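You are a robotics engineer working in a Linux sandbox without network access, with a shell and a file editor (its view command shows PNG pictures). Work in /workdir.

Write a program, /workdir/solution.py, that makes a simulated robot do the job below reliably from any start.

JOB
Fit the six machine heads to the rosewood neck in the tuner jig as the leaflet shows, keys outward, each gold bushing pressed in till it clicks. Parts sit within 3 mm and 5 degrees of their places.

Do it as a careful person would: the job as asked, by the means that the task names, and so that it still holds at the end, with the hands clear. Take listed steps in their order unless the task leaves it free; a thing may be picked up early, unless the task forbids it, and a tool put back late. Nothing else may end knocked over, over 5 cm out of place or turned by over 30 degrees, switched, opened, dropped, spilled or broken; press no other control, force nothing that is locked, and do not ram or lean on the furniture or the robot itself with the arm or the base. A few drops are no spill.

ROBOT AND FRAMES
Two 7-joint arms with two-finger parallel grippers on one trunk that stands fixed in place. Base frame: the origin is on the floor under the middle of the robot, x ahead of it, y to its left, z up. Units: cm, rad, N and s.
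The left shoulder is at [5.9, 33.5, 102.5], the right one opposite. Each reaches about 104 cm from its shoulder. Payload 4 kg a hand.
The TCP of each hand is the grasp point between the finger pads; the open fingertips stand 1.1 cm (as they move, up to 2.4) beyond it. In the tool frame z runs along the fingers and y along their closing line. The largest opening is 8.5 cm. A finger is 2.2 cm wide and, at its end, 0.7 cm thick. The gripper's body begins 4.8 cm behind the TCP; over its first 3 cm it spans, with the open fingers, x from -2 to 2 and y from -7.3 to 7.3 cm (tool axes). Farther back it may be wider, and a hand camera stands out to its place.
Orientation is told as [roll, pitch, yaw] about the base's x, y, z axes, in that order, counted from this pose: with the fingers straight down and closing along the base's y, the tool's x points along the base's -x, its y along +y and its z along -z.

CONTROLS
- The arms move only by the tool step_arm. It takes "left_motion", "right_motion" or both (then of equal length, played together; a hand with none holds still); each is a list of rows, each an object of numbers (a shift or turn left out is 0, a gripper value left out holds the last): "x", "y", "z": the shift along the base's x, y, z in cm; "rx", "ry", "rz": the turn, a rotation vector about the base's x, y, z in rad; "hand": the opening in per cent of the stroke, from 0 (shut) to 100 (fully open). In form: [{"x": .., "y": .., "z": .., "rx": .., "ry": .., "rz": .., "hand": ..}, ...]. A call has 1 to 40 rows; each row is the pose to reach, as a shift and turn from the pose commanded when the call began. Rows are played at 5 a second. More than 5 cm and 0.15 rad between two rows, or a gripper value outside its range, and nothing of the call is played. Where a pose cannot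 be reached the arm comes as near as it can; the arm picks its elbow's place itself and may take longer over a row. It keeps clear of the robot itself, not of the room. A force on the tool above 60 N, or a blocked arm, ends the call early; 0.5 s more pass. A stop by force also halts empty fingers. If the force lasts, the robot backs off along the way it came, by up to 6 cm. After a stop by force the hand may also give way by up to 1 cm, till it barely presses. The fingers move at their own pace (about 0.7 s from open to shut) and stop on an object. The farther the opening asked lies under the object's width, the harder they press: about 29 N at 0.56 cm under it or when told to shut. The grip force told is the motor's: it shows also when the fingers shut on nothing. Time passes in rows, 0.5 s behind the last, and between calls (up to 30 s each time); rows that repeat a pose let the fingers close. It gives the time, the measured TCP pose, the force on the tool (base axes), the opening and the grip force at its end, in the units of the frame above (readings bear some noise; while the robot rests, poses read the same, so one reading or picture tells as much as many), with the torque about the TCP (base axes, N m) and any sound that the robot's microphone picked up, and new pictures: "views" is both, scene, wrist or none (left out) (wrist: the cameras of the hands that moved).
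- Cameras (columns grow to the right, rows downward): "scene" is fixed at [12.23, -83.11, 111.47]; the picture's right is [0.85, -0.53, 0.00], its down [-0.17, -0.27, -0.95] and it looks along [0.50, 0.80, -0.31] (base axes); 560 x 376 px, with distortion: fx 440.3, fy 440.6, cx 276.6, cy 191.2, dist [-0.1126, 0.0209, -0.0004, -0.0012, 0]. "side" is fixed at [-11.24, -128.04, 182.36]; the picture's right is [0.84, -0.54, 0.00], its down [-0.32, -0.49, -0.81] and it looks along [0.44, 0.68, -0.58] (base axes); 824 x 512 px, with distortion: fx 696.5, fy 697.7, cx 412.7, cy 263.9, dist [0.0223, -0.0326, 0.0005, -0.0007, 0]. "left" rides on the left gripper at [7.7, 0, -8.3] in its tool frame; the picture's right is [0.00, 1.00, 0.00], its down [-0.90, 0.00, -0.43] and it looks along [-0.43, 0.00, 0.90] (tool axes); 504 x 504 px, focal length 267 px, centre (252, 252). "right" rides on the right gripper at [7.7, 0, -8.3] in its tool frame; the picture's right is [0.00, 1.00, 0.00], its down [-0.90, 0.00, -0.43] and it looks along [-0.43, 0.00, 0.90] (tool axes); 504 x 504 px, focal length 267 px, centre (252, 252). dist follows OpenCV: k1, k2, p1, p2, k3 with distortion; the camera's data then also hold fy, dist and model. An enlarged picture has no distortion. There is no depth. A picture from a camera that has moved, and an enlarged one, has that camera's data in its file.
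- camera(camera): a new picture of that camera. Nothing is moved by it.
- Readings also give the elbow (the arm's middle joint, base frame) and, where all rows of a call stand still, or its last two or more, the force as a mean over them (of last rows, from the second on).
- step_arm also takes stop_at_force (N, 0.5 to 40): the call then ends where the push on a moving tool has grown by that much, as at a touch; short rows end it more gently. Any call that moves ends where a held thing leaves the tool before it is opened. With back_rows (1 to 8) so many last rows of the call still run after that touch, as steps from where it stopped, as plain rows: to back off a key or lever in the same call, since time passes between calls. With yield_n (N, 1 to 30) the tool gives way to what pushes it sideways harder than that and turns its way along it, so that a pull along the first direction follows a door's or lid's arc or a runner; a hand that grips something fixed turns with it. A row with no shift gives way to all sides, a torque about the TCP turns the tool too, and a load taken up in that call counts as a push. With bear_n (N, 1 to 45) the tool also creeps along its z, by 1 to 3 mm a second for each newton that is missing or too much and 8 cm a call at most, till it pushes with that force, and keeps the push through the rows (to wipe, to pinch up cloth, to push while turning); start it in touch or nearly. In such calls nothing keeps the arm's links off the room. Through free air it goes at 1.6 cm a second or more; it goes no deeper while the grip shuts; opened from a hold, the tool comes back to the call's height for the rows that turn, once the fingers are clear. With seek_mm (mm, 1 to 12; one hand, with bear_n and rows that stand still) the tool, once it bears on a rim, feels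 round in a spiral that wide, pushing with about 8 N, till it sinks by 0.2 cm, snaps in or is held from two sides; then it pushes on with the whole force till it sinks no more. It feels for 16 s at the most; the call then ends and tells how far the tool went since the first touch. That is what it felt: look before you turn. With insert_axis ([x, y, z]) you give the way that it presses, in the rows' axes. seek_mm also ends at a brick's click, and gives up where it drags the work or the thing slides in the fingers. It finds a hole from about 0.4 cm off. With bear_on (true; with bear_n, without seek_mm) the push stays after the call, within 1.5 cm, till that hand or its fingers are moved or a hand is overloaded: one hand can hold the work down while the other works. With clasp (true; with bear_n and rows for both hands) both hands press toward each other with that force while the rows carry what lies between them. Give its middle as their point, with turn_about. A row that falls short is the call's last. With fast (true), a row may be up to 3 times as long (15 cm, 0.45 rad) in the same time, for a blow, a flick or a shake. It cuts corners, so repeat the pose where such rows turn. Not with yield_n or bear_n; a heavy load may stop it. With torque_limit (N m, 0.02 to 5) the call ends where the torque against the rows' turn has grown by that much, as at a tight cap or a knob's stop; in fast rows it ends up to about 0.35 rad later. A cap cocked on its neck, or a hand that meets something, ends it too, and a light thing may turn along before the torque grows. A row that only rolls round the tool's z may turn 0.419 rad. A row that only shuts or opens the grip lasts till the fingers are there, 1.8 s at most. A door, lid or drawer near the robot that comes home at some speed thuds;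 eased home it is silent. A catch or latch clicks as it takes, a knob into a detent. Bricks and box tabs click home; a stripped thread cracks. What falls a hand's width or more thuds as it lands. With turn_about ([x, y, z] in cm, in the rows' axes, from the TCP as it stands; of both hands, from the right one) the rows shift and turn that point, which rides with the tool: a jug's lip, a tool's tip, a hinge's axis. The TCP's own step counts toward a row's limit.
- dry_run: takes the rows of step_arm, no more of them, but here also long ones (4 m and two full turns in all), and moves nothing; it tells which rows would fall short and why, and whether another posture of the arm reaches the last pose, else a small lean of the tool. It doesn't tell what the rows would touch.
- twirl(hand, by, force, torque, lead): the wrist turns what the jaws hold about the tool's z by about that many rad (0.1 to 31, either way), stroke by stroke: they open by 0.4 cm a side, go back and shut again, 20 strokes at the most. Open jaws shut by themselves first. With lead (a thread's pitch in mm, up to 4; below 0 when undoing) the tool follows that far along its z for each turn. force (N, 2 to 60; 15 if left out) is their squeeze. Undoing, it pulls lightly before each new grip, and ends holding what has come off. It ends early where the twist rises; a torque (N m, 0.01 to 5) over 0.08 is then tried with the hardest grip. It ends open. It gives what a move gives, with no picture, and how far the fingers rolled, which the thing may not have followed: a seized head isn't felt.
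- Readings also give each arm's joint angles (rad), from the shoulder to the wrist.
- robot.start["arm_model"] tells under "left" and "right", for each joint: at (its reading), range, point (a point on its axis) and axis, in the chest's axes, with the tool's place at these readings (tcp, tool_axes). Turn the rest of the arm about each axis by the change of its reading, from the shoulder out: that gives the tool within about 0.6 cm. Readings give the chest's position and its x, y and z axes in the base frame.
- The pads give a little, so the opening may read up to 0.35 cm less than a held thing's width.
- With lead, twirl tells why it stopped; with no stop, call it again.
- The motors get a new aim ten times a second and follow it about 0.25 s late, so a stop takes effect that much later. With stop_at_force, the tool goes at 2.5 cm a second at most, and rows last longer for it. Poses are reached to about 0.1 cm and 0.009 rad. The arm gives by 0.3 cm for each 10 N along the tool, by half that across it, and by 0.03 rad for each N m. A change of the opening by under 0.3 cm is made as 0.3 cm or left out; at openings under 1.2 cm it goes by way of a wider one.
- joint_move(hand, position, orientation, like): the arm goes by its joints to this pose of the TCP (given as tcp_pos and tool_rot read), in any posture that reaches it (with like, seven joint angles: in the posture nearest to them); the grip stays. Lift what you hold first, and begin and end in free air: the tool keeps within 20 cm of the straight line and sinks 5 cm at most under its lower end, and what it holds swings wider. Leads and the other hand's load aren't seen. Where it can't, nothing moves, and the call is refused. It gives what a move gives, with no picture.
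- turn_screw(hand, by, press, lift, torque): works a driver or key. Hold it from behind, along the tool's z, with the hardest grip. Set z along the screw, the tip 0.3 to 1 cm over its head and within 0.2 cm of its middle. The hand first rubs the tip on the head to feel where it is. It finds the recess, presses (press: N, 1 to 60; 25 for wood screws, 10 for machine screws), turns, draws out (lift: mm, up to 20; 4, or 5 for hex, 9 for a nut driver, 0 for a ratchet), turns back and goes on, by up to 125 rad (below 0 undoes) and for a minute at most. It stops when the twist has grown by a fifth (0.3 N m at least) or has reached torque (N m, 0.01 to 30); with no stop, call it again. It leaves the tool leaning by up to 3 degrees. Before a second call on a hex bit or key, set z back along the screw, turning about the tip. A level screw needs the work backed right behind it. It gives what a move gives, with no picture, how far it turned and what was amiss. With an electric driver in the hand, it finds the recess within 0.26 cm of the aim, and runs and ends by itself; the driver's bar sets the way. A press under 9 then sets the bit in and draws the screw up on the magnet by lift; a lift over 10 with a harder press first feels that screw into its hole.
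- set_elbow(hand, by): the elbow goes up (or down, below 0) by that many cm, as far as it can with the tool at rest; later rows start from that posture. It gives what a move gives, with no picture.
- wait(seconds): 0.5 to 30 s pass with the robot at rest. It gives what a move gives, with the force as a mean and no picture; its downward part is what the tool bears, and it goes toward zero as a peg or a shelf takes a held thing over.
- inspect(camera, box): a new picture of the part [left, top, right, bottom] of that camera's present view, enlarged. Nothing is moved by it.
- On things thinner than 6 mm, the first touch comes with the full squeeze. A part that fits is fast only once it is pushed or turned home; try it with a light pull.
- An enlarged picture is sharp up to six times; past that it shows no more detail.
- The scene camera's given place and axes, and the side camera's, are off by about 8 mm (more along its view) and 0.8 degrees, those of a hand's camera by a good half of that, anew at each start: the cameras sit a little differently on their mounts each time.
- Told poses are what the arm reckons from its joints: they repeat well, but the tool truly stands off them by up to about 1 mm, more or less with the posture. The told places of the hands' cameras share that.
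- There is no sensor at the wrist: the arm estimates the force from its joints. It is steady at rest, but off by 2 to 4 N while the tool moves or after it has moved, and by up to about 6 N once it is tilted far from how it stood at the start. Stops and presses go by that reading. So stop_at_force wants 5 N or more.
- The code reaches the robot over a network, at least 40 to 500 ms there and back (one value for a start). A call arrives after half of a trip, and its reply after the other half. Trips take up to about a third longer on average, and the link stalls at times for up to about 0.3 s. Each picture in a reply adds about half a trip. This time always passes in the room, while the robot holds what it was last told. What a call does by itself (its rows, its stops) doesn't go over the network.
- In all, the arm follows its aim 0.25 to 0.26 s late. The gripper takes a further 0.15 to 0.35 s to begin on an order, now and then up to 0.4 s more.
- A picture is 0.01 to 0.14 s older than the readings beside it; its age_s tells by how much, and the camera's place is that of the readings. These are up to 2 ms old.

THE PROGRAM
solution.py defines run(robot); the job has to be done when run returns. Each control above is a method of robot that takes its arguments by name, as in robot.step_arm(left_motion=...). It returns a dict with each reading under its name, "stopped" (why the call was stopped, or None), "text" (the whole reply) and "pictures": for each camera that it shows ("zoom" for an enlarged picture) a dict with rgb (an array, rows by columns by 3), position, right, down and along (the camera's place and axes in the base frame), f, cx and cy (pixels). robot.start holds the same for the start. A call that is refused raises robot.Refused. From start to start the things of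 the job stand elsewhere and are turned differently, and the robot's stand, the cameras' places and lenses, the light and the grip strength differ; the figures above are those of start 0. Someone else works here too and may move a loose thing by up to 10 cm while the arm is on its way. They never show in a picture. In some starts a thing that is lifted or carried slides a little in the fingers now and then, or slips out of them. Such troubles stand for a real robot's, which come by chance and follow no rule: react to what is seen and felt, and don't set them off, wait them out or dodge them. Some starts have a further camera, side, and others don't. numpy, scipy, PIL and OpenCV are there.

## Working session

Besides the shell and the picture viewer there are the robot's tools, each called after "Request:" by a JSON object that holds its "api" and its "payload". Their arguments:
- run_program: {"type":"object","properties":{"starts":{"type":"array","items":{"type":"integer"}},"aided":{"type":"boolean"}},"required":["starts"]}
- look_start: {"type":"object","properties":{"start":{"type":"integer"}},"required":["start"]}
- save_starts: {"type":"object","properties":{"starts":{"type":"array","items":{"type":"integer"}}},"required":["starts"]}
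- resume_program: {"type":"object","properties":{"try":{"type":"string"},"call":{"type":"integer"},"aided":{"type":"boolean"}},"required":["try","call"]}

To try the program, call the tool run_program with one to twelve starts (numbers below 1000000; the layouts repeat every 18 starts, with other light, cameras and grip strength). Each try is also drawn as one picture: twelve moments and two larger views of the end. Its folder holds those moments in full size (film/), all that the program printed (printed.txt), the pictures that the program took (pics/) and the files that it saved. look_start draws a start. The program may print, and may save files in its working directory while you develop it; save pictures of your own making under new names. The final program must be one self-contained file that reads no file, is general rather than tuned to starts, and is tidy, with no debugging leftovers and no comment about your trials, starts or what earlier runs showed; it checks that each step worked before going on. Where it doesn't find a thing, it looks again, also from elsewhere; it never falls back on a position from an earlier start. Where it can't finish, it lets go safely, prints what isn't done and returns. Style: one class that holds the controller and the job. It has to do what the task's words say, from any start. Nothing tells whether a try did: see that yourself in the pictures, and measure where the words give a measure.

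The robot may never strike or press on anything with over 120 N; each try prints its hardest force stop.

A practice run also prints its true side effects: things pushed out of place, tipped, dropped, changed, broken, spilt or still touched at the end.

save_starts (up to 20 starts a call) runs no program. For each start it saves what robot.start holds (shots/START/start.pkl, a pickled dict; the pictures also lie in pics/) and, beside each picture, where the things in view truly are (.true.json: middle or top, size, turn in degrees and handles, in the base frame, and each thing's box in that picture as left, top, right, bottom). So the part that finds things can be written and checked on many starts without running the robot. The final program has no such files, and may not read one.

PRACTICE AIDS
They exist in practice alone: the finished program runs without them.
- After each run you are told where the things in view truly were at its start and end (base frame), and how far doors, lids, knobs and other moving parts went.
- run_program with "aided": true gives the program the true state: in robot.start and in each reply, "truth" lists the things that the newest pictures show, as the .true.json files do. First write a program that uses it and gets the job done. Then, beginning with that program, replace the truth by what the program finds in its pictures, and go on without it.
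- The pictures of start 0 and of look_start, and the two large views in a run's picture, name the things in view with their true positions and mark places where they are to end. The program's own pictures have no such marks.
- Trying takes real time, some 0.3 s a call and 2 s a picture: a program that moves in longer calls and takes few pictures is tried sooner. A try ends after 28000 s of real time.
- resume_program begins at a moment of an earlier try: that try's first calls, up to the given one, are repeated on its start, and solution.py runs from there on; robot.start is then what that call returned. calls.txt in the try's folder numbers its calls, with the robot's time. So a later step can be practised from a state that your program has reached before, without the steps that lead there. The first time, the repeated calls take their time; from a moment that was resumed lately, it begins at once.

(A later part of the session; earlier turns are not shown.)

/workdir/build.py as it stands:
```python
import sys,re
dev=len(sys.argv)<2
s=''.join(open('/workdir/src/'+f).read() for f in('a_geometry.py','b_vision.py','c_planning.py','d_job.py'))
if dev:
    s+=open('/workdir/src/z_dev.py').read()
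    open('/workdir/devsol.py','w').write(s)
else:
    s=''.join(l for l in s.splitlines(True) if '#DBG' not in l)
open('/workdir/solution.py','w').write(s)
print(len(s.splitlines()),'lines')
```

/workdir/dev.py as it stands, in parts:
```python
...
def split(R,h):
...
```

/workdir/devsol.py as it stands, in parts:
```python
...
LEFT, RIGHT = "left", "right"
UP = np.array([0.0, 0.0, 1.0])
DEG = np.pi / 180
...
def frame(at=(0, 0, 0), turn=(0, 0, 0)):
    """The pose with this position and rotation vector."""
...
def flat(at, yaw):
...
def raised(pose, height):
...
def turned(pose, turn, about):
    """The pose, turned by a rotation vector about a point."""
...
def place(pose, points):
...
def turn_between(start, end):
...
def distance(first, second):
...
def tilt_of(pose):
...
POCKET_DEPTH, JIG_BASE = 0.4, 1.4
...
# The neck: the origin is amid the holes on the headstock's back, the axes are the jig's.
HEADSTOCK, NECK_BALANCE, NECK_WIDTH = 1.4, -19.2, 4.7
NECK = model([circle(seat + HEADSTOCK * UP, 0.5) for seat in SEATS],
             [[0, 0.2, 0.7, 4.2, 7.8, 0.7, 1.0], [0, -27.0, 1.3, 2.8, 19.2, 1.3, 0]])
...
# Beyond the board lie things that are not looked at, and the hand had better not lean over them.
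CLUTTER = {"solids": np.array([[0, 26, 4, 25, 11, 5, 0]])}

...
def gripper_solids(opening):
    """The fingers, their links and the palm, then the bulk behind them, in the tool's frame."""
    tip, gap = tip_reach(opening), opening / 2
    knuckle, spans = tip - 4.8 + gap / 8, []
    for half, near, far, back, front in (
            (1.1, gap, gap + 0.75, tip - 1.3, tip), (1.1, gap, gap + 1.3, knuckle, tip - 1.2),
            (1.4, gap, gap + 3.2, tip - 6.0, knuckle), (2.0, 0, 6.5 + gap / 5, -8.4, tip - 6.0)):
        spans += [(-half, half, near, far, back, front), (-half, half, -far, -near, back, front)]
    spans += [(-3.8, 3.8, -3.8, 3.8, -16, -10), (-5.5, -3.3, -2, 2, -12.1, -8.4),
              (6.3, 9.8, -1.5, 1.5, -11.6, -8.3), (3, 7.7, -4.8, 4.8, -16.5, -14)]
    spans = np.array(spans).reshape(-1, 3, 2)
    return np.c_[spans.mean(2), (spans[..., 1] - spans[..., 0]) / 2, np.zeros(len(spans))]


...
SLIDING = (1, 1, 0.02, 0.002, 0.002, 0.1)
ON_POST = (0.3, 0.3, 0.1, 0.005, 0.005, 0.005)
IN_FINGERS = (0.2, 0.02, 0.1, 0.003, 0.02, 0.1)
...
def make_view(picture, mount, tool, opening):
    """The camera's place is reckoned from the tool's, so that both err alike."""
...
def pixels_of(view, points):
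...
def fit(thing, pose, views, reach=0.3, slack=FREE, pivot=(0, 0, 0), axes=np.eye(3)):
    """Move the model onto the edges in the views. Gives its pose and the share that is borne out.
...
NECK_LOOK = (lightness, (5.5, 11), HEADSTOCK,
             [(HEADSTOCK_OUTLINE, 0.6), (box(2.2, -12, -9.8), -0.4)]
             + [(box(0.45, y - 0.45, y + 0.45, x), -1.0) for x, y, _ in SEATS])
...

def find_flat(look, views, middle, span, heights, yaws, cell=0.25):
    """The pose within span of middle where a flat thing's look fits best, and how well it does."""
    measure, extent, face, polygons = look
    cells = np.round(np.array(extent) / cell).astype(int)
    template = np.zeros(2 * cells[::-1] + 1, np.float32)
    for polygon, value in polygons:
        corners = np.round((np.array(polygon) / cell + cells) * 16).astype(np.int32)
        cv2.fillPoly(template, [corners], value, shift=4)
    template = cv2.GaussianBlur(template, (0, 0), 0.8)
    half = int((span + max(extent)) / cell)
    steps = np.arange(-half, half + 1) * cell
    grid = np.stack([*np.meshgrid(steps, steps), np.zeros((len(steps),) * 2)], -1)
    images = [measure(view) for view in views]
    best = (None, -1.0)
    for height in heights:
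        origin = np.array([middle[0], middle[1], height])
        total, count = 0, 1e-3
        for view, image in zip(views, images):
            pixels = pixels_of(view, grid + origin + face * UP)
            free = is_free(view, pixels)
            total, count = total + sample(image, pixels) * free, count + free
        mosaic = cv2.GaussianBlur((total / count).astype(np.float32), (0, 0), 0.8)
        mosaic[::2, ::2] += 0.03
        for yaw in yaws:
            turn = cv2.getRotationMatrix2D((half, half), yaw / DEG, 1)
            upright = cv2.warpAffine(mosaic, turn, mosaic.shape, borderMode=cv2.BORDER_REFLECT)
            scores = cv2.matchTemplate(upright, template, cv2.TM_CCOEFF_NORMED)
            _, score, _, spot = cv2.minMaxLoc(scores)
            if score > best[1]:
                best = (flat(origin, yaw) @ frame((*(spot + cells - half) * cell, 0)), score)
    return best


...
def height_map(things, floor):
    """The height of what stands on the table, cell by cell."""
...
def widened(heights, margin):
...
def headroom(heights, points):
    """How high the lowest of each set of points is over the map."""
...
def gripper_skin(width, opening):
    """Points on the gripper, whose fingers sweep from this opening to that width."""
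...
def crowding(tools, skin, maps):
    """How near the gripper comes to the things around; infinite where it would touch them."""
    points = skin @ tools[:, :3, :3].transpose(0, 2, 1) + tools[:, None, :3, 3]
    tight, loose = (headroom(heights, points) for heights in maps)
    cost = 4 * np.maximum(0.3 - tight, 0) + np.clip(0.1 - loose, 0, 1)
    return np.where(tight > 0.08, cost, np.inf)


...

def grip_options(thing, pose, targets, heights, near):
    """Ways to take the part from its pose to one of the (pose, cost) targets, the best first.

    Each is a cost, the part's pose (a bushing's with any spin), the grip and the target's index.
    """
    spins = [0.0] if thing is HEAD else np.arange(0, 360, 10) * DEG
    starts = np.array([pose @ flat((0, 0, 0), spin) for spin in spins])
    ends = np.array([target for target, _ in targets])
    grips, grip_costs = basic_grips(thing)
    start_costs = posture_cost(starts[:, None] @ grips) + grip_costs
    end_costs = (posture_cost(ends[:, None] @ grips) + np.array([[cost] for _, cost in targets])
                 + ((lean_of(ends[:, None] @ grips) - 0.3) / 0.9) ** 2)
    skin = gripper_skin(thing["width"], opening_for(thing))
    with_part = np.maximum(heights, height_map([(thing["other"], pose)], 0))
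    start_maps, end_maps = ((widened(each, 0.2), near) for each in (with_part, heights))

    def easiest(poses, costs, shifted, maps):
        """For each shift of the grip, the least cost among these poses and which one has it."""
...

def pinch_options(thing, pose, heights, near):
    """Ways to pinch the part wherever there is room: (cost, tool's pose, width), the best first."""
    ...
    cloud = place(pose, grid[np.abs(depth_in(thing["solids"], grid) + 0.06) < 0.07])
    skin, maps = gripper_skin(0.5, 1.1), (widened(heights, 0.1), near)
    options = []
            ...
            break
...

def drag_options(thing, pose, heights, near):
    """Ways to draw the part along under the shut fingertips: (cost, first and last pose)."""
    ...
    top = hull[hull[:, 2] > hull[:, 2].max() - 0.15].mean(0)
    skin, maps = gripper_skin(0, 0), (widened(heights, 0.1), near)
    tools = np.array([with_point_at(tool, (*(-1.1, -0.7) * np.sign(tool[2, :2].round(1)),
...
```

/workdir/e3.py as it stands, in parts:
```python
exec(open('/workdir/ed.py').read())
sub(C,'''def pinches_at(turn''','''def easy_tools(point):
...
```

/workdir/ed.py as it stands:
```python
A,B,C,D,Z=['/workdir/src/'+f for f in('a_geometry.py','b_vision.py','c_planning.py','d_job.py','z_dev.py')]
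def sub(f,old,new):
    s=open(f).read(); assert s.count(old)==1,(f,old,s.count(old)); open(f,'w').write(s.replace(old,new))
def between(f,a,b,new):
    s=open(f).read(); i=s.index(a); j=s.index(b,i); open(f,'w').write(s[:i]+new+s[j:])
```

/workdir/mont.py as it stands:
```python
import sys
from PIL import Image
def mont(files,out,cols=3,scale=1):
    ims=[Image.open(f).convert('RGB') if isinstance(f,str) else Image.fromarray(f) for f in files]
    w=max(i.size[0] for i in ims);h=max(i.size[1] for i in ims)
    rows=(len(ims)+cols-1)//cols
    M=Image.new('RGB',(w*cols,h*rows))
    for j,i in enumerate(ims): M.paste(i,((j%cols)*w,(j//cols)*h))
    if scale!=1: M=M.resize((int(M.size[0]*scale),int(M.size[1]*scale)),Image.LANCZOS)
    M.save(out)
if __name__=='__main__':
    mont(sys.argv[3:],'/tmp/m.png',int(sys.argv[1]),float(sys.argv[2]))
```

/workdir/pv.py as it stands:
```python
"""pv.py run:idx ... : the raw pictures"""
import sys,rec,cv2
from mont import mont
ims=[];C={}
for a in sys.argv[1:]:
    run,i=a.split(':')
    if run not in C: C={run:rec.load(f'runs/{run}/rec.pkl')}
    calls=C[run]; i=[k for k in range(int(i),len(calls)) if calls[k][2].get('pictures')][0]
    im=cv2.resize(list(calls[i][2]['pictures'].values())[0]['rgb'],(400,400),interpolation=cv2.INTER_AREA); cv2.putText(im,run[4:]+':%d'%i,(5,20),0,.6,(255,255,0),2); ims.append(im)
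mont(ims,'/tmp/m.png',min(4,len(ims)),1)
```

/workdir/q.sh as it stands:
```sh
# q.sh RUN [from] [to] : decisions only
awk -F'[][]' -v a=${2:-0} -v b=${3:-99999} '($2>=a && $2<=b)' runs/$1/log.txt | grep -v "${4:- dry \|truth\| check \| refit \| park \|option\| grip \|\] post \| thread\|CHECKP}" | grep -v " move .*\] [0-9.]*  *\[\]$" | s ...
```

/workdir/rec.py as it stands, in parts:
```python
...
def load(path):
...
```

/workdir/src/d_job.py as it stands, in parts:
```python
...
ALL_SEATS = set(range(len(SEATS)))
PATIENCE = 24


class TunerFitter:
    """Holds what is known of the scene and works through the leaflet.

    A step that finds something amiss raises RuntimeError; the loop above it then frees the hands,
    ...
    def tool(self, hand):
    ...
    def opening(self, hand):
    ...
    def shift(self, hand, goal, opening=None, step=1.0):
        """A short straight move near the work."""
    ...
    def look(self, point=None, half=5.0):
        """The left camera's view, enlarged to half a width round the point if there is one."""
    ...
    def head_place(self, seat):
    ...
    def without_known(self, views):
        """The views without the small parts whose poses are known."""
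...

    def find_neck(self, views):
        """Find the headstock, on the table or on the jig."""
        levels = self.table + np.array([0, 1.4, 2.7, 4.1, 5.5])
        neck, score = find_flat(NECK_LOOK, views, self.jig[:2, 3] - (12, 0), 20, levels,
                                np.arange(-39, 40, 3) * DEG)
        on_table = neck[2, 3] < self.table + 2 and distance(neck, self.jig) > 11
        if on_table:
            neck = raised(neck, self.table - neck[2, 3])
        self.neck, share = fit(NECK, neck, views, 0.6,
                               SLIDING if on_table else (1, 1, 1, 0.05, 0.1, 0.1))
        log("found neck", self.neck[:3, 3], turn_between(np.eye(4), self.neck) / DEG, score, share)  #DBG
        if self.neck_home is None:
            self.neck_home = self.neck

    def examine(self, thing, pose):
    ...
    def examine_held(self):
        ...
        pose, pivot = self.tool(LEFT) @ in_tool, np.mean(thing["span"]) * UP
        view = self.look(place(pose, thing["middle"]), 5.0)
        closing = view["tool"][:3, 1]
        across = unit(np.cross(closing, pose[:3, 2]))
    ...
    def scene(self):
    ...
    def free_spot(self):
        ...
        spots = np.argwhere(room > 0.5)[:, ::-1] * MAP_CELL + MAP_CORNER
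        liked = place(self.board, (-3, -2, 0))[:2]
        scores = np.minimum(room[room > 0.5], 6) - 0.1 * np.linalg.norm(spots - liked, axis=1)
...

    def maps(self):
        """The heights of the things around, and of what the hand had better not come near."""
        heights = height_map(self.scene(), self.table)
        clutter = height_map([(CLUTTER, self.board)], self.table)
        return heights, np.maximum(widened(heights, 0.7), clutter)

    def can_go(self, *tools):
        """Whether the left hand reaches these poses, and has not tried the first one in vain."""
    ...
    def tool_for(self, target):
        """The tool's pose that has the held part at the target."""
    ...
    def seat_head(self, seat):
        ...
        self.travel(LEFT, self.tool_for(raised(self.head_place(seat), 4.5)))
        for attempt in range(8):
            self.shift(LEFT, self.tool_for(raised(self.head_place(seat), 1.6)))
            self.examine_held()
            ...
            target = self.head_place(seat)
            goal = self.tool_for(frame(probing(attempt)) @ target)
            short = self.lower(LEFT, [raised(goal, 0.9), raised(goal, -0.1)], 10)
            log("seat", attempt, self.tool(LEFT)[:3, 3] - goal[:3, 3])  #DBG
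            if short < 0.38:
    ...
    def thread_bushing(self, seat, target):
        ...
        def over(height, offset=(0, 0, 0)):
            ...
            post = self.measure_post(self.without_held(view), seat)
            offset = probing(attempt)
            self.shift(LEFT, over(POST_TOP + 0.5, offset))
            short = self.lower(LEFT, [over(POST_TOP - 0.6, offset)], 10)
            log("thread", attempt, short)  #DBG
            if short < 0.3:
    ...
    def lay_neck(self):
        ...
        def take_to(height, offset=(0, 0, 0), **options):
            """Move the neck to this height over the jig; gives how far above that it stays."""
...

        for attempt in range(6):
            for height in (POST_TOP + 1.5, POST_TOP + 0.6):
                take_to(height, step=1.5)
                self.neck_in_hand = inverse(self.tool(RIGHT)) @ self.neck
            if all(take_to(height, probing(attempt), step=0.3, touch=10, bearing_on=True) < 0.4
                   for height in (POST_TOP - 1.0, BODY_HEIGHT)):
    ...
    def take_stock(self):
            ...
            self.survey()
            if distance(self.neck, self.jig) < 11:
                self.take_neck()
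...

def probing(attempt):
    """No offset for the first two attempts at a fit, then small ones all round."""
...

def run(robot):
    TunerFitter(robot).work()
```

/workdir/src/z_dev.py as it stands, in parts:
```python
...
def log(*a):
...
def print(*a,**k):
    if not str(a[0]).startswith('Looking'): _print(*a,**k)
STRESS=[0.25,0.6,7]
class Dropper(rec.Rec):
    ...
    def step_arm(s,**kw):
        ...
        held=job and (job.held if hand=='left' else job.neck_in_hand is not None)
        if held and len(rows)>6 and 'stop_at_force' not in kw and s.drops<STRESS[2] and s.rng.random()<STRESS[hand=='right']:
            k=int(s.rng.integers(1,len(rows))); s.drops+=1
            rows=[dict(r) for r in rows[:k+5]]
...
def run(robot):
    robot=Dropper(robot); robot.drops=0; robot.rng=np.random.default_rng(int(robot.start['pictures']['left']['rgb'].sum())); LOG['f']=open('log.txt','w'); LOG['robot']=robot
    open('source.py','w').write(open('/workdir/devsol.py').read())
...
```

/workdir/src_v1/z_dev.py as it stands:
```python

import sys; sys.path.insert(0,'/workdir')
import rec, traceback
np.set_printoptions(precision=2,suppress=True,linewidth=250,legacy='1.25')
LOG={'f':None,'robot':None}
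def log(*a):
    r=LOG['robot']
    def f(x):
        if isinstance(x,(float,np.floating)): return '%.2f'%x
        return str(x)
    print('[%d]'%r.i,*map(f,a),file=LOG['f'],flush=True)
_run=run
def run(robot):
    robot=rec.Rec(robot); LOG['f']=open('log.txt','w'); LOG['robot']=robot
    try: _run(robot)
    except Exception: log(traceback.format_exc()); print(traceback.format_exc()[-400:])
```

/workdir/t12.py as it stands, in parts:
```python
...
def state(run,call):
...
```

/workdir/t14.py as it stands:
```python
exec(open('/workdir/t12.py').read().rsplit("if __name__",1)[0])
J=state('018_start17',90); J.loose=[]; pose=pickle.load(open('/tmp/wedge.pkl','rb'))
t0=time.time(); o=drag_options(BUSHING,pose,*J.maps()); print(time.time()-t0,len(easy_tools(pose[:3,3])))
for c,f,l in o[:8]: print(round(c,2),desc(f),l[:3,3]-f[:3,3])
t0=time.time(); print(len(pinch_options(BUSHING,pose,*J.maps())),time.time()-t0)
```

View /tmp/m.png

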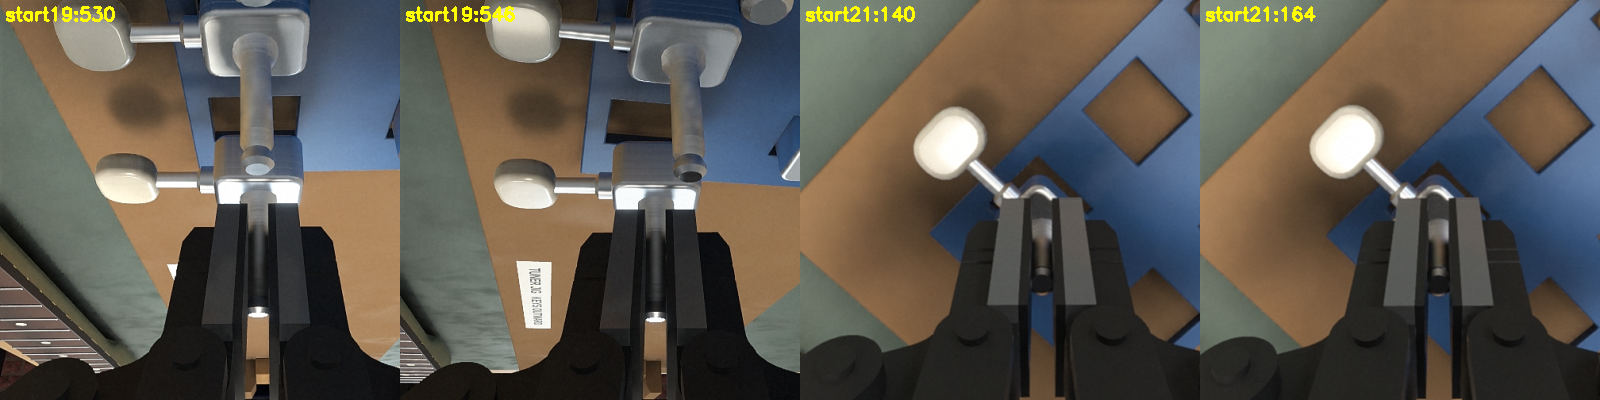

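```bash
cd /workdir && cat > st.py <<'EOF'
import sys,glob,re,pickle,numpy as np
from scipy.spatial.transform import Rotation
def calls(run):
    f=open(run+'/rec.pkl','rb'); out=[]
    while True:
        try: n,kw,r=pickle.load(f)
        except EOFError: return out
        r.pop('pictures',None); out.append((n,kw,r))
rows=[]
for d in sorted(sum([glob.glob(f'runs/{p}_*') for p in sys.argv[1:]],[])):
    L=open(d+'/log.txt').read().splitlines(); C=calls(d); cur=None
    for k,l in enumerate(L):
        w=l.split()
        if len(w)>2 and w[1] in('seat','thread'):
            i=int(w[0][1:-1])
            if w[2]=='0':
                R=Rotation.from_euler('xyz',C[i][2]['left_tool_rot']).as_matrix()@np.diag([-1,1,-1])
                held=[x for x in L[max(k-9,0):k] if ' held ' in x][-1]; v=[float(x) for x in re.findall(r'-?\d+\.\d*',held)]
                cur=[w[1],d[5:],i,round(np.degrees(np.arctan2(R[2,0],-R[2,2]))),0,v[-2],v[-1]]; rows.append(cur)
            cur[4]=int(w[2])
for kind in('seat','thread'):
    r=[x for x in rows if x[0]==kind]; print(kind,len(r),np.bincount([x[4] for x in r]))
    print(' low lean:',[(x[3],x[4]) for x in r if x[3]<-10]); print(' high lean:',[(x[3],x[4]) for x in r if x[3]>40])
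    print(' repeated:',[x[1:] for x in r if x[4]>0])
EOF
python3 st.py 014 015 016 020
```

```text
seat 119 [111   3   1   1   0   0   1   2]
 low lean: [(-13, 0), (-22, 0), (-14, 0), (-46, 0), (-15, 0), (-15, 0), (-30, 7), (-15, 0), (-15, 0)]
 high lean: [(53, 0), (67, 0), (52, 0), (60, 0)]
 repeated: [['014_start1', 189, 22, 1, 0.63, 0.7], ['014_start7', 168, 7, 1, -0.68, 0.8], ['014_start9', 70, 23, 2, 0.31, 0.83], ['015_start11', 152, 8, 7, 2.25, 0.73], ['016_start8', 404, 16, 3, 2.05, 0.73], ['020_start19', 181, 23, 1, -1.06, 0.77], ['020_start19', 532, -30, 7, -6.35, 0.58], ['020_start21', 142, 15, 6, -1.77, 0.78]]
thread 101 [98  1  1  0  0  0  0  1]
 low lean: []
 high lean: [(52, 0), (52, 0), (67, 7), (52, 0), (53, 0), (52, 0)]
 repeated: [['014_start3', 200, 31, 1, 0.03, 0.88], ['016_start13', 514, 31, 2, -0.01, 0.89], ['016_start17', 576, 67, 7, 0.02, 0.85]]
```

```bash
cd /workdir && bash q.sh 020_start21 372 625 " dry \|truth\| check \| refit \| park \|option\|\] post \| thread\|CHECKP\|bushings" | head -70; python3 pv.py 020_start21:478 020_start21:486 020_start21:532 020_start19:393
```

```text
[374] neck [56.11 -6.99 73.92] [-0.03 0.09 0.01] [0.01 0. 0.17] 1.00
[376] neck [56.16 -7. 73.93] [ 0.05 -0.01 0.01] [0.02 0. 0. ] 1.00
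[378] grip right 0 4.55 None [-1.3, 1.8, -0.6] []
[379] move right [ 56. -26.28 83.66] [-0.02 -0. -0.04] [ 0.14 0.19 -0.04] [0.1, 0.3, -2.1] 0.00 the held thing left the tool (my own drop) []
[379] TROUBLE the neck could not be lifted 
[380] grip right 2.40 2.45 None [0.1, 0.3, -2.2] []
[383] grip left 9.88 8.48 None [-0.1, -1.4, 1.5] []
[399] found neck [56.23 -7.09 73.92] [ 0. -0. -1.19] 0.77 0.87
[419] found neck [56.26 -7.08 73.92] [ 0. -0. -1.28] 0.79 0.90
[427] neck [56.26 -6.97 73.93] [0. 0.11 0.01] [ 0.03 -0. 0.16] 1.00
[429] neck [56.26 -6.98 73.94] [-0. -0.01 0.01] [ 0.02 0. -0.01] 1.00
[431] grip right 0 4.55 None [-1.5, 1.2, -0.4] []
[435] move right [ 72.99 -27.51 83.67] [-5.64 0.44 -0.01] [ 0.14 0.15 -0.29] [-1.3, 0.1, -1.0] 0.00 the held thing left the tool (my own drop) []
[435] TROUBLE the neck has left the fingers 
[436] grip right 2.40 2.39 None [-1.4, 0.0, -0.8] []
[439] grip left 9.88 8.48 None [-0.1, -2.3, 1.9] []
[455] found neck [61.79 -7.34 73.92] [ 0. 0. -4.98] 0.72 0.55
[475] found neck [61.66 -7.5 73.92] [ 0.01 -0. -6.72] 0.70 0.41
[483] neck [61.83 -7.15 73.93] [0.17 0.35 0.02] [ 0.04 -0. 2.49] 0.62
[485] neck [61.85 -7.13 73.95] [0.01 0.01 0.02] [ 0.04 -0. 0.15] 0.63
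[487] grip right 0 4.64 None [-2.6, 0.3, -1.5] []
[488] move right [ 60.49 -26.36 83.65] [ 0.03 -0.03 -1. ] [ 0.08 0.08 -0.36] [-1.0, 1.6, -2.4] 0.00 the held thing left the tool (my own drop) []
[488] TROUBLE the neck could not be lifted 
[489] grip right 2.40 2.36 None [-1.0, 1.7, -2.3] []
[492] grip left 9.88 8.48 None [1.6, 0.5, 2.4] []
[508] found neck [61.67 -7.34 73.92] [ 0. 0.01 -3.97] 0.74 0.50
[528] found neck [61.61 -7.44 73.92] [-0. 0. -4.88] 0.72 0.55
[536] neck [61.68 -7.23 73.94] [0.07 0.21 0.02] [ 0.04 -0. 0.81] 0.62
[538] neck [61.68 -7.2 73.96] [-0. 0.02 0.02] [ 0.05 -0. -0.01] 0.63
[540] grip right 0 4.61 None [-2.0, 0.0, -0.5] []
[544] move right [ 73.02 -27.43 83.7 ] [-1.41 0.17 -0.04] [ 0.09 0.2 -0.36] [-1.8, 0.7, -0.3] 0.00 the held thing left the tool (my own drop) []
[544] TROUBLE the neck has left the fingers 
[545] grip right 2.40 2.39 None [-1.9, 0.5, -0.6] []
[548] grip left 9.88 8.48 None [0.0, -1.9, 0.7] []
[564] found neck [67.14 -8.07 76.12] [ 2.18 -10.8 -4.37] 0.65 0.62
[566] neck [67.1 -8.08 76.12] [-0.04 -0.01 -0. ] [-0. -0. 0.16] 0.59
[568] neck [67.12 -8.04 76.11] [ 0.02 0.05 -0. ] [-0.01 -0. -0.21] 0.60
[570] grip right 0 4.64 None [-2.4, 0.5, -0.5] []
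[574] grip right 7.20 7.24 None [-0.9, 1.0, -0.3] []
[596] found neck [56.38 -7.1 73.92] [ 0.01 -0. -1.05] 0.79 0.90
[596] heads [(array([ 69.1, -12.2, 77.1]), 13, 0.89)]
[602] examined machine head [ 70.13 -12.24 75.54] 12.47 179.49 0.87
[605] hover [ 0.1 0.01 -0. ] 0.75
[607] grip left 0 0.59 None [0.5, 0.1, 3.2] []
[610] held [-0.64 -0. 1.74] [-0.01 0.02 -0. ] [0.34 0.2 0.95] 0.63
[612] seat 0 [ 0.02 -0.02 -0.04]
[613] held [-0.65 -0. 1.74] [ 0. 0. -0.] [0.37 0.2 0.13] 0.69
[613] seated [ 0.01 0. -0.05] [0.43 0.15 0.17]
[614] grip left 1.79 1.80 None [0.1, -0.4, 2.3] []
[623] neck [56.39 -7.05 73.93] [0. 0.05 0.01] [0.03 0. 0.08] 1.00
[625] neck [56.39 -7.05 73.94] [0.01 0. 0.01] [0.02 0. 0.01] 1.00
```

View /tmp/m.png

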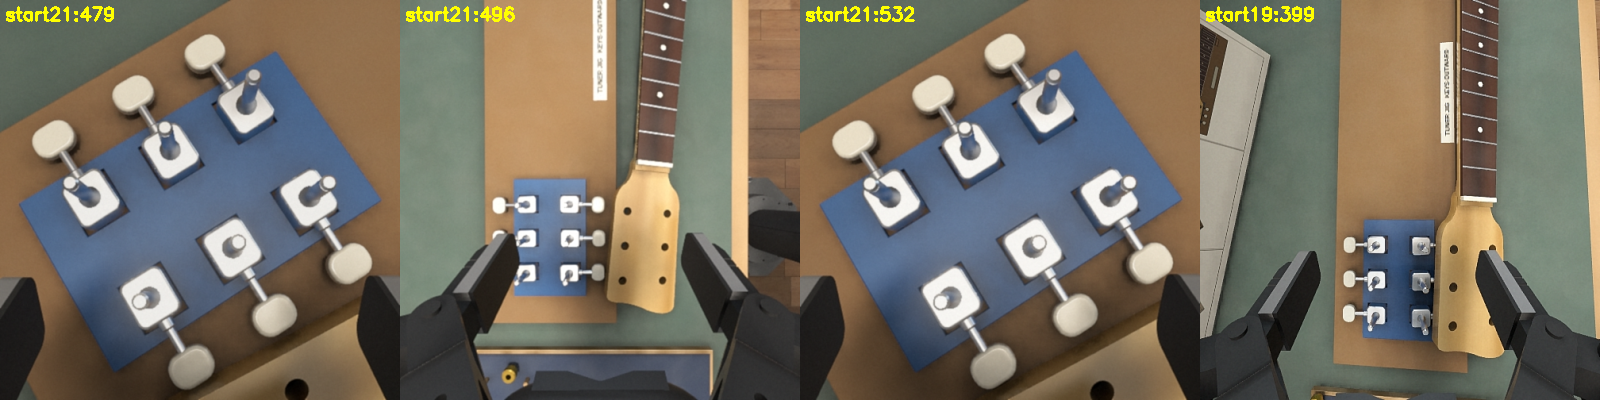

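```bash
cd /workdir && grep -h "found neck" runs/01[4-6]*/log.txt runs/020*/log.txt | awk '{print $NF}' | sort -n | head -20 | tr '\n' ' ' && cat > e4.py <<'EOF'
exec(open('/workdir/ed.py').read())
sub(A,'''    spans += [(-3.8, 3.8, -3.8, 3.8, -16, -10), (-5.5''','''    spans += [(-3.8, 3.8, -3.8, 3.8, -24, -10), (-5.5''')
sub(A,"[[0, 26, 4, 25, 11, 5, 0]]","[[0, 26, 3, 25, 11, 5, 0]]")
sub(B,'''ON_POST = ''','''PROPPED = (1, 1, 1, 0.02, 0.1, 0.1)
ON_POST = ''')
sub(C,'''    tight, loose = (headroom(heights, points) for heights in maps)
    cost = 4 * np.maximum(0.3 - tight, 0) + np.clip(0.1 - loose, 0, 1)
''','''    tight, loose, unseen = (headroom(heights, points) for heights in maps)
    cost = 4 * np.maximum(0.3 - tight, 0) + np.clip(0.1 - loose, 0, 1) + 1.5 * np.clip(-unseen, 0, 4)
''')
sub(C,"def grip_options(thing, pose, targets, heights, near):","def grip_options(thing, pose, targets, heights, *around):")
sub(C,"((widened(each, 0.2), near) for each","((widened(each, 0.2), *around) for each")
sub(C,"def pinch_options(thing, pose, heights, near):","def pinch_options(thing, pose, heights, *around):")
sub(C,"gripper_skin(0.5, 1.1), (widened(heights, 0.1), near)","gripper_skin(0.5, 1.1), (widened(heights, 0.1), *around)")
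sub(C,"def drag_options(thing, pose, heights, near):","def drag_options(thing, pose, heights, *around):")
sub(C,"gripper_skin(0, 0), (widened(heights, 0.1), near)","gripper_skin(0, 0), (widened(heights, 0.1), *around)")
between(D,'    def maps(self):','    def can_go','''    def maps(self):
        """The heights of the things around, the same with a wide berth, and those of the clutter."""
        heights = height_map(self.scene(), self.table)
        return heights, widened(heights, 0.7), height_map([(CLUTTER, self.board)], self.table)

''')
sub(D,"(-3, -2, 0))[:2]","(-3, -4, 0))[:2]")
between(D,'        on_table = neck[2, 3]','        if self.neck_home is None','''        fits = [fit(NECK, raised(neck, self.table - neck[2, 3]), views, 0.6, SLIDING)]
        if fits[0][1] < 0.7:
            pitch = (neck[2, 3] - self.table) / NECK_LENGTH
            fits += [fit(NECK, neck @ frame(rise * UP, (pitch, roll, 0)), views, 0.6, PROPPED)
                     for rise in (-0.7, 0, 0.7) for roll in (-0.2, 0, 0.2)]
        self.neck, share = max(fits, key=lambda each: each[1])
        log("found neck", self.neck[:3, 3], turn_between(np.eye(4), self.neck) / DEG, score, share)  #DBG
        if share < 0.4:
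            raise RuntimeError("the neck was not found")
''')
sub(A,"HEADSTOCK, NECK_BALANCE, NECK_WIDTH = 1.4, -19.2, 4.7","HEADSTOCK, NECK_BALANCE, NECK_LENGTH, NECK_WIDTH = 1.4, -19.2, 46.0, 4.7")
sub(D,"            if distance(self.neck, self.jig) < 11:","            if distance(self.neck, self.jig) < 11 or tilt_of(self.neck) > 2 * DEG:")
# probing
between(D,'def probing(attempt):','def run(robot)','')
sub(D,'PATIENCE = 24\n','''PATIENCE = 24

# Where a part is offered, one try after the other, till it goes in: offsets in the jig's frame.
PROBES = 0.08 * np.array([(0, 0, 0), (0, 0, 0), (1, 1, 0), (-1, -1, 0), (1, -1, 0), (-1, 1, 0),
                          (2, 0, 0), (-2, 0, 0), (0, 2, 0), (0, -2, 0)])
''')
sub(D,'''        for attempt in range(8):
            self.shift(LEFT, self.tool_for(raised(self.head_place(seat), 1.6)))''','''        for probe in PROBES:
            self.shift(LEFT, self.tool_for(raised(self.head_place(seat), 1.6)))''')
sub(D,"frame(probing(attempt)) @ target","frame(self.jig[:3, :3] @ probe) @ target")
sub(D,'log("seat", attempt,','log("seat", int(probe.any()),')
sub(D,'''        for attempt in range(8):
            self.shift(LEFT, over(''','''        for offset in PROBES @ self.jig[:3, :3].T:
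            self.shift(LEFT, over(''')
sub(D,"            offset = probing(attempt)\n","")
sub(D,'log("thread", attempt,','log("thread", int(offset.any()),')
sub(D,"        for attempt in range(6):\n","        for offset in PROBES[:6] @ self.jig[:3, :3].T:\n")
sub(D,"take_to(height, probing(attempt), step","take_to(height, offset, step")
sub(D,'''        view = self.look(place(pose, thing["middle"]), 5.0)
        closing''','''        view, = self.without_known([self.look(place(pose, thing["middle"]), 5.0)])
        closing''')
# stress: drop the neck at any moment of a plain move
sub(Z,"if held and len(rows)>6 and 'stop","if held and (len(rows)>6 or hand=='right') and 'stop")
sub(Z,"k=int(s.rng.integers(1,len(rows))); s.drops+=1","k=int(s.rng.integers(1 if hand=='left' else max(len(rows)-4,0),len(rows))); s.drops+=1; rows=rows+rows[-1:]*4")
sub(Z,"s.rng.random()<STRESS[hand=='right']:","s.rng.random()<STRESS[hand=='right']*(hand=='left' or job.neck[0,3]>65 or abs(rows[-1]['x'])>5):")
sub(Z,"STRESS=[0.25,0.6,7]","STRESS=[0.0,0.7,3]")
EOF
python3 e4.py && python3 build.py && python3 t14.py
```

```text
0.41 0.50 0.55 0.55 0.62 0.67 0.87 0.87 0.88 0.89 0.89 0.89 0.90 0.90 0.90 0.90 0.90 0.90 0.90 0.90 1754 lines
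0.6606018543243408 457
2.19 [67.5  -6.5  79.56]  -73/ 40/  7 [-2.34  1.35  0.  ]
3.14 [67.52 -6.45 79.56]  -73/ 40/  7 [-2.61  0.7   0.  ]
5.7 [67.53 -6.4  79.56]  -73/ 40/  7 [-2.7  0.   0. ]
6.51 [67.47 -6.54 79.56]  -73/ 40/  7 [-1.91  1.91  0.  ]
8.51 [67.52 -6.35 79.56]  -73/ 40/  7 [-2.61 -0.7   0.  ]
14.16 [67.5  -6.3  79.56]  -73/ 40/  7 [-2.34 -1.35  0.  ]
16.06 [67.43 -6.57 79.56]  -73/ 40/  7 [-1.35  2.34  0.  ]
18.04 [67.33 -6.6  79.56]  -73/ 40/  7 [0.  2.7 0. ]
0 3.1361660957336426
```

```bash
cd /workdir && sed -i "s/robot.rng=np.random.default_rng(int(robot.start\['pictures'\]\['left'\]\['rgb'\].sum()))/robot.rng=np.random.default_rng()/" src/z_dev.py && cat >> src/z_dev.py <<'EOF'
STOP_AFTER_NECK=True
if STOP_AFTER_NECK:
    _cp=checkpoint
    def checkpoint(job):
        _cp(job)
        if job.neck_laid: raise KeyError('laid')
EOF
python3 build.py; grep "CHECKPOINT \[0, 1, 2, 3, 4, 5\] False" runs/014_start*/log.txt runs/020_start20/log.txt | head; echo /workdir/runs/014_start6/$(cd runs/014_start6; grep "CHECKPOINT \[0, 1, 2, 3, 4, 5\] False" log.txt | head -1 | sed 's/\[\([0-9]*\)\].*/state_\1.pkl/') > resume.txt; cat resume.txt
```

```text
1760 lines
runs/014_start1/log.txt:[234] CHECKPOINT [0, 1, 2, 3, 4, 5] False []
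runs/014_start1/log.txt:[273] CHECKPOINT [0, 1, 2, 3, 4, 5] False []
runs/014_start10/log.txt:[153] CHECKPOINT [0, 1, 2, 3, 4, 5] False []
runs/014_start3/log.txt:[155] CHECKPOINT [0, 1, 2, 3, 4, 5] False []
runs/014_start6/log.txt:[188] CHECKPOINT [0, 1, 2, 3, 4, 5] False []
runs/014_start7/log.txt:[175] CHECKPOINT [0, 1, 2, 3, 4, 5] False []
runs/014_start9/log.txt:[176] CHECKPOINT [0, 1, 2, 3, 4, 5] False []
runs/020_start20/log.txt:[318] CHECKPOINT [0, 1, 2, 3, 4, 5] False []
/workdir/runs/014_start6/state_188.pkl
```

Request:
{"api": "resume_program", "payload": {"try": "014_start6", "call": 188, "aided": true}}

```text
start 6: the program ran to its end; ended at 721 s after 316 calls; force stops 0; side effects: none; picture: runs/021_start6/film.png
truly, at the start (base frame, cm): tuner jig middle [73.0, -21.5, 76.0], turned -90.0 degrees; rosewood neck middle [58.6, -22.8, 75.3], turned -90.0 degrees; machine head middle [57.5, 26.6, 76.9], turned -86.0 degrees; machine head middle [57.5, 20.6, 76.9], turned -86.0 degrees; machine head middle [50.0, 10.9, 75.0], turned 60.0 degrees; machine head middle [66.0, 26.4, 76.9], turned -93.0 degrees; machine head middle [72.5, 19.9, 76.9], turned -3.0 degrees; machine head middle [58.2, 14.4, 76.9], turned 97.0 degrees; gold bushing middle [68.7, 22.6, 75.6], turned -153.0 degrees; gold bushing middle [58.7, 9.7, 74.7], turned 0.0 degrees; gold bushing middle [76.3, 17.2, 75.6], turned -14.0 degrees; gold bushing middle [77.7, 28.7, 75.6], turned 19.0 degrees; gold bushing middle [83.0, 19.7, 75.6], turned 164.0 degrees; gold bushing middle [81.0, 14.5, 75.6], turned 180.0 degrees; tuner board middle [68.5, 20.5, 74.9], turned -90.0 degrees; grey t-shirt middle [66.5, 45.6, 78.1], its own corners (two of the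 hem, then the upper outer ends) [[52.9, 50.0, 74.2], [66.5, 47.4, 74.1], [57.9, 37.9, 74.3], [59.5, 53.4, 74.1]], the middle of its top edge [80.4, 44.7, 74.9], 13% lying open
truly, at the end (base frame, cm): tuner jig middle [73.0, -21.5, 76.0], turned -90.0 degrees; rosewood neck middle [72.6, -22.3, 79.7], turned -87.0 degrees; machine head middle [77.0, -3.2, 77.4], turned -90.0 degrees; machine head middle [68.7, 0.8, 77.3], turned 90.0 degrees; machine head middle [68.9, -7.2, 77.4], turned 90.0 degrees; machine head middle [77.1, 0.7, 77.4], turned -90.0 degrees; machine head middle [77.0, -7.2, 77.4], turned -90.0 degrees; machine head middle [68.8, -3.2, 77.4], turned 90.0 degrees; gold bushing middle [68.7, 22.6, 75.6], turned -153.0 degrees; gold bushing middle [58.7, 9.7, 74.7], turned 0.0 degrees; gold bushing middle [76.3, 17.2, 75.6], turned -14.0 degrees; gold bushing middle [77.7, 28.7, 75.6], turned 19.0 degrees; gold bushing middle [83.0, 19.7, 75.6], turned 164.0 degrees; gold bushing middle [81.0, 14.5, 75.6], turned 180.0 degrees; grey t-shirt middle [66.5, 45.6, 78.1], its own corners (two of the hem, then the upper outer ends) [[52.9, 50.0, 74.2], [66.5, 47.4, 74.1], [57.9, 37.9, 74.3], [59.5, 53.4, 74.1]], the middle of its top edge [80.4, 44.7, 74.9], 13% lying open; tuner board middle [68.5, 20.5, 74.9], turned -90.0 degrees
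Not done. Machine heads in their pockets: 6 of 6. Neck laid over the posts: no. Bushings pressed in: 0 of 6. Hands clear: yes.
```

```bash
cd /workdir; bash q.sh 021_start6 0 9999 " dry \|truth\| check \| refit \| park \|option\|\] post \| thread\|CHECKP\|bushings\| grip \|neck off\| held \|hover" | head -70
```

```text
[8] neck [58.47 -3.63 73.95] [0. 0. 0.01] [ 0.01 0. -0.04] 1.00
[10] neck [58.46 -3.64 73.95] [-0.01 -0. 0. ] [0.01 0. 0.01] 1.00
[16] TROUBLE the neck has left the fingers 
[36] found neck [72.72 -4.76 75.6 ] [1.66 6.12 1.98] 0.52 0.39
[36] TROUBLE the neck was not found 
[53] found neck [72.47 -3.82 78.96] [ 5.21 15.96 1.47] 0.45 0.42
[55] neck [72.14 -3.34 78.96] [-0.33 0.48 -0. ] [-0.01 -0. -0.4 ] 0.39
[55] TROUBLE the neck is not where it should be 
[72] found neck [74.03 -5.86 75.35] [ 2.48 13.77 0.26] 0.47 0.40
[74] neck [74.04 -5.86 75.35] [ 0.01 0.01 -0. ] [-0. -0. 0.47] 0.26
[74] TROUBLE the neck is not where it should be 
[91] found neck [72.73 -4.77 75.56] [1.54 6.06 2.06] 0.52 0.39
[91] TROUBLE the neck was not found 
[108] found neck [72.51 -3.96 78.73] [ 5.39 16.54 1.28] 0.44 0.43
[110] neck [72.27 -3.55 78.73] [-0.25 0.41 -0. ] [-0.01 0. -1.7 ] 0.32
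[110] TROUBLE the neck is not where it should be 
[127] found neck [74.02 -5.85 75.41] [ 2.49 13.6 0.59] 0.47 0.40
[129] neck [74.02 -5.85 75.41] [-0. -0.01 -0. ] [-0. 0. 0.22] 0.26
[129] TROUBLE the neck is not where it should be 
[146] found neck [72.62 -5.75 75.67] [ 2.16 12.53 1.86] 0.52 0.39
[146] TROUBLE the neck was not found 
[163] found neck [72.46 -3.93 78.81] [ 5.68 16.83 1.57] 0.44 0.43
[165] neck [72.25 -3.58 78.8 ] [-0.21 0.36 -0. ] [-0.01 -0. -1.39] 0.32
[165] TROUBLE the neck is not where it should be 
[182] found neck [74. -5.82 75.42] [ 2.38 13.65 0.06] 0.47 0.40
[184] neck [74.03 -5.88 75.42] [ 0.03 -0.07 -0. ] [-0. 0. 0.61] 0.24
[184] TROUBLE the neck is not where it should be 
[201] found neck [72.52 -5.71 75.97] [ 1.88 13.86 1.53] 0.52 0.39
[201] TROUBLE the neck was not found 
[218] found neck [72.85 -4.59 73.94] [-0. -0.01 1.85] 0.44 0.43
[220] neck [72.98 -4.77 73.95] [ 0.13 -0.19 0. ] [ 0. -0. -0.51] 0.24
[220] TROUBLE the neck is not where it should be 
[237] found neck [74.01 -5.86 75.41] [ 2.54 13.37 0.47] 0.47 0.40
[239] neck [74.01 -5.84 75.41] [-0. 0.02 -0. ] [-0. 0. 0.23] 0.26
[239] TROUBLE the neck is not where it should be 
[256] found neck [72.5 -5.7 75.96] [ 1.92 14.27 1.42] 0.53 0.39
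[256] TROUBLE the neck was not found 
[273] found neck [72.81 -4.63 73.95] [ 0. -0. 2.32] 0.45 0.44
[275] neck [72.99 -4.79 73.95] [ 0.18 -0.16 0. ] [ 0. -0. -0.57] 0.23
[275] TROUBLE the neck is not where it should be 
[292] found neck [74.04 -5.84 75.36] [ 2.32 13.32 0.5 ] 0.47 0.41
[294] neck [74.04 -5.85 75.36] [ 0. -0.01 -0. ] [-0. -0. 0.14] 0.26
[294] TROUBLE the neck is not where it should be 
[311] found neck [72.72 -4.77 75.57] [1.56 6.34 2.03] 0.52 0.40
[313] neck [72.62 -4.68 75.57] [-0.1 0.09 -0. ] [-0. 0. -0.32] 0.26
[313] TROUBLE the neck is not where it should be 
```

```bash
cd /workdir && python3 pv.py 021_start6:23 021_start6:25 021_start6:55 021_start6:42; python3 - <<'EOF'
import rec
c=rec.load('/workdir/runs/021_start6/rec.pkl')
print([t for t in c[55][2]['truth'] if 'neck' in t['name']]); print(c[16][2]['right_tcp_pos'])
EOF
```

```text
[{'name': 'rosewood neck', 'centre': [72.6, -22.3, 79.7], 'size': [54.1, 8.4, 2.6], 'yaw': -87.0, 'tilt': 45, 'foot_top_z': [75.5, 83.9]}]
[72.98, -22.47, 83.7]
```

View /tmp/m.png

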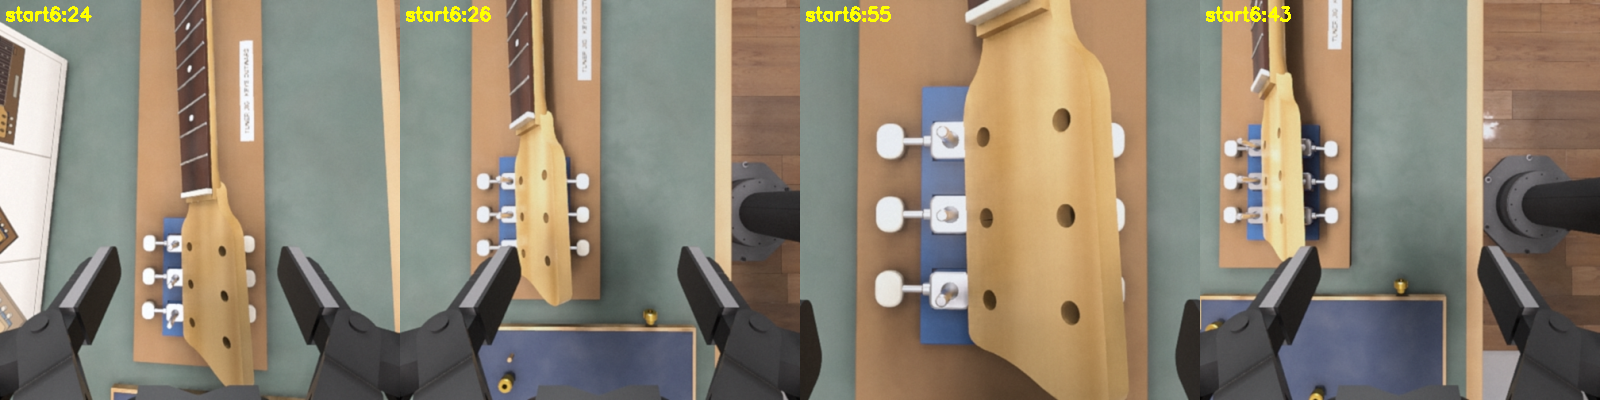

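```bash
cd /workdir && cat > e5.py <<'EOF'
exec(open('/workdir/ed.py').read())
sub(B,'''def find_flat(look, views, middle, span, heights, yaws, cell=0.25):
''','''def find_flat(look, views, middle, span, heights, yaws, cell=0.25, rolls=(0,)):
''')
sub(B,'''    for height in heights:
        origin = np.array([middle[0], middle[1], height])
''','''    for height, roll in itertools.product(heights, rolls):
        plane = frame((middle[0], middle[1], height), (0, roll, 0))
''')
sub(B,"pixels_of(view, grid + origin + face * UP)","pixels_of(view, place(plane, grid + face * UP))")
sub(B,"best = (flat(origin, yaw) @ frame((*(spot + cells - half) * cell, 0)), score)","offset = frame((*(spot + cells - half) * cell, 0))\n                best = (plane @ flat((0, 0, 0), yaw) @ offset, score)")
between(D,'    def find_neck(self, views):','        self.neck, share = max(','''    def find_neck(self, views):
        """Find the headstock flat on the table, or else propped up on the jig."""
        x, y = self.jig[:2, 3]
        yaws = np.arange(-39, 40, 3) * DEG
        neck, score = find_flat(NECK_LOOK, views, (x - 12, y), 20, [self.table], yaws)
        fits = [fit(NECK, neck, views, 0.6, SLIDING)]
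        if fits[0][1] < 0.7:
            for roll in np.arange(-60, 61, 12) * DEG:
                neck, score = find_flat(NECK_LOOK, views, (x - 4, y), 10, self.table + np.arange(-2, 11),
                                    yaws[8:-8], rolls=[roll])
                pitch = (neck[2, 3] - self.table - JIG_BASE) / NECK_LENGTH
                fits.append(fit(NECK, turned(neck, (pitch, 0, 0), neck[:3, 3]), views, 0.8, PROPPED))
                log(roll / DEG, neck[:3, 3], score, fits[-1][0][:3, 3], turn_between(np.eye(4), fits[-1][0]) / DEG, fits[-1][1])  #DBG
''')
EOF
python3 e5.py && python3 build.py && cat > t15.py <<'EOF'
exec(open('/workdir/t12.py').read().rsplit("if __name__",1)[0])
import rec
for run,st,idxs in (('021_start6',0,(36,53,72)),('020_start21',360,(455,475,564)),('020_start19',320,(411,))):
  J=state(run,st); calls=rec.load(f'runs/{run}/rec.pkl')
  for i in idxs:
    views=[]
    for j in [j for j in range(i-15,i+1) if calls[j][0]=='camera'][-7:]:
        J.reading.update(calls[j-1][2]); views.append(make_view(calls[j][2]['pictures']['left'],J.mount,J.tool(LEFT),J.opening(LEFT)))
    t0=time.time(); lg=log; out=[]; log=lambda *a:out.append(a)
    try: J.find_neck(views)
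    except RuntimeError as e: print(e)
    log=lg
    if i==36: [log(*a) for a in out]
    log(*out[-1]); print(round(time.time()-t0),'s; middle',place(J.neck,(0,-19.1,1.3)),[(t['centre'],t['tilt'],t['yaw']) for j in range(i-13,i) for t in calls[j][2].get('truth',[]) if 'neck' in t['name']][:1])
EOF
python3 t15.py
```

```text
1764 lines
[0] -60.00 [71.37 -3.01 85.06] 0.57 [70.69 -2.76 85.57] [  6.96 -63.79  -2.85] 0.31
[0] -48.00 [72.17 -3.5  82.47] 0.54 [72.66 -3.35 82.45] [ 11.25 -52.74  -2.79] 0.44
[0] -36.00 [72.44 -3.28 81.45] 0.54 [72.75 -3.18 81.99] [  5.03 -42.44   1.62] 0.48
[0] -24.00 [72.42 -3.06 81.47] 0.54 [72.77 -3.11 81.18] [  6.27 -25.54   1.97] 0.40
[0] -12.00 [72.43 -3.32 80.67] 0.54 [72.61 -3.15 80.54] [  5.42 -12.75   2.04] 0.40
[0] 0.00 [71.99 -3.1  80.94] 0.54 [72.16 -3.07 80.81] [8.47 0.08 4.43] 0.40
[0] 12.00 [72.79 -5.56 75.14] 0.55 [72.46 -5.88 74.89] [ 0.39 22.02  0.37] 0.36
[0] 24.00 [71.29 -3.37 79.92] 0.57 [71.21 -3.05 79.59] [ 6.42 35.    5.01] 0.46
[0] 36.00 [70.62 -3.4  78.76] 0.61 [70.84 -3.23 78.95] [ 0.6  44.84  3.2 ] 0.95
[0] 48.00 [70.84 -3.36 78.89] 0.60 [70.84 -3.23 78.95] [ 0.6  44.9   3.19] 0.95
[0] 60.00 [70.  -3.4 79.2] 0.51 [70.83 -3.23 78.95] [ 0.69 44.96  3.24] 0.94
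[0] found neck [70.84 -3.23 78.95] [ 0.6  44.9   3.19] 0.51 0.95
[0] found neck [70.84 -3.23 78.95] [ 0.6  44.9   3.19] 0.51 0.95
3 s; middle [ 72.64 -22.29  79.3 ] [([72.6, -22.3, 79.7], 45, -87.0)]
[0] found neck [70.83 -3.23 78.98] [ 1.15 44.74  4.01] 0.49 0.84
2 s; middle [ 72.8  -22.27  79.06] [([72.6, -22.3, 79.7], 45, -87.0)]
[0] found neck [70.85 -3.25 78.9 ] [ 0.74 44.71  3.48] 0.49 0.91
2 s; middle [ 72.72 -22.3   79.17] [([72.6, -22.3, 79.7], 45, -87.0)]
[0] found neck [62.09 -7.2  74.79] [ -0.38 -11.67  -4.14] 0.50 0.91
2 s; middle [ 60.45 -26.23  76.04] [([60.5, -26.2, 76.0], 12, -94.0)]
[0] found neck [62.1  -7.16 74.92] [  0.06 -11.7   -4.15] 0.49 0.92
2 s; middle [ 60.47 -26.2   76.03] [([60.5, -26.2, 76.0], 12, -94.0)]
[0] found neck [67.29 -8.08 76.65] [  1.57 -20.3   -4.7 ] 0.55 0.83
2 s; middle [ 65.4  -27.13  77.09] [([65.3, -27.2, 77.1], 21, -95.0)]
[0] found neck [65.09 -3.05 75.42] [  0.34 -22.14  -1.73] 0.62 0.96
3 s; middle [ 64.06 -22.14  76.4 ] [([64.0, -22.1, 76.5], 22, -92.0)]
```

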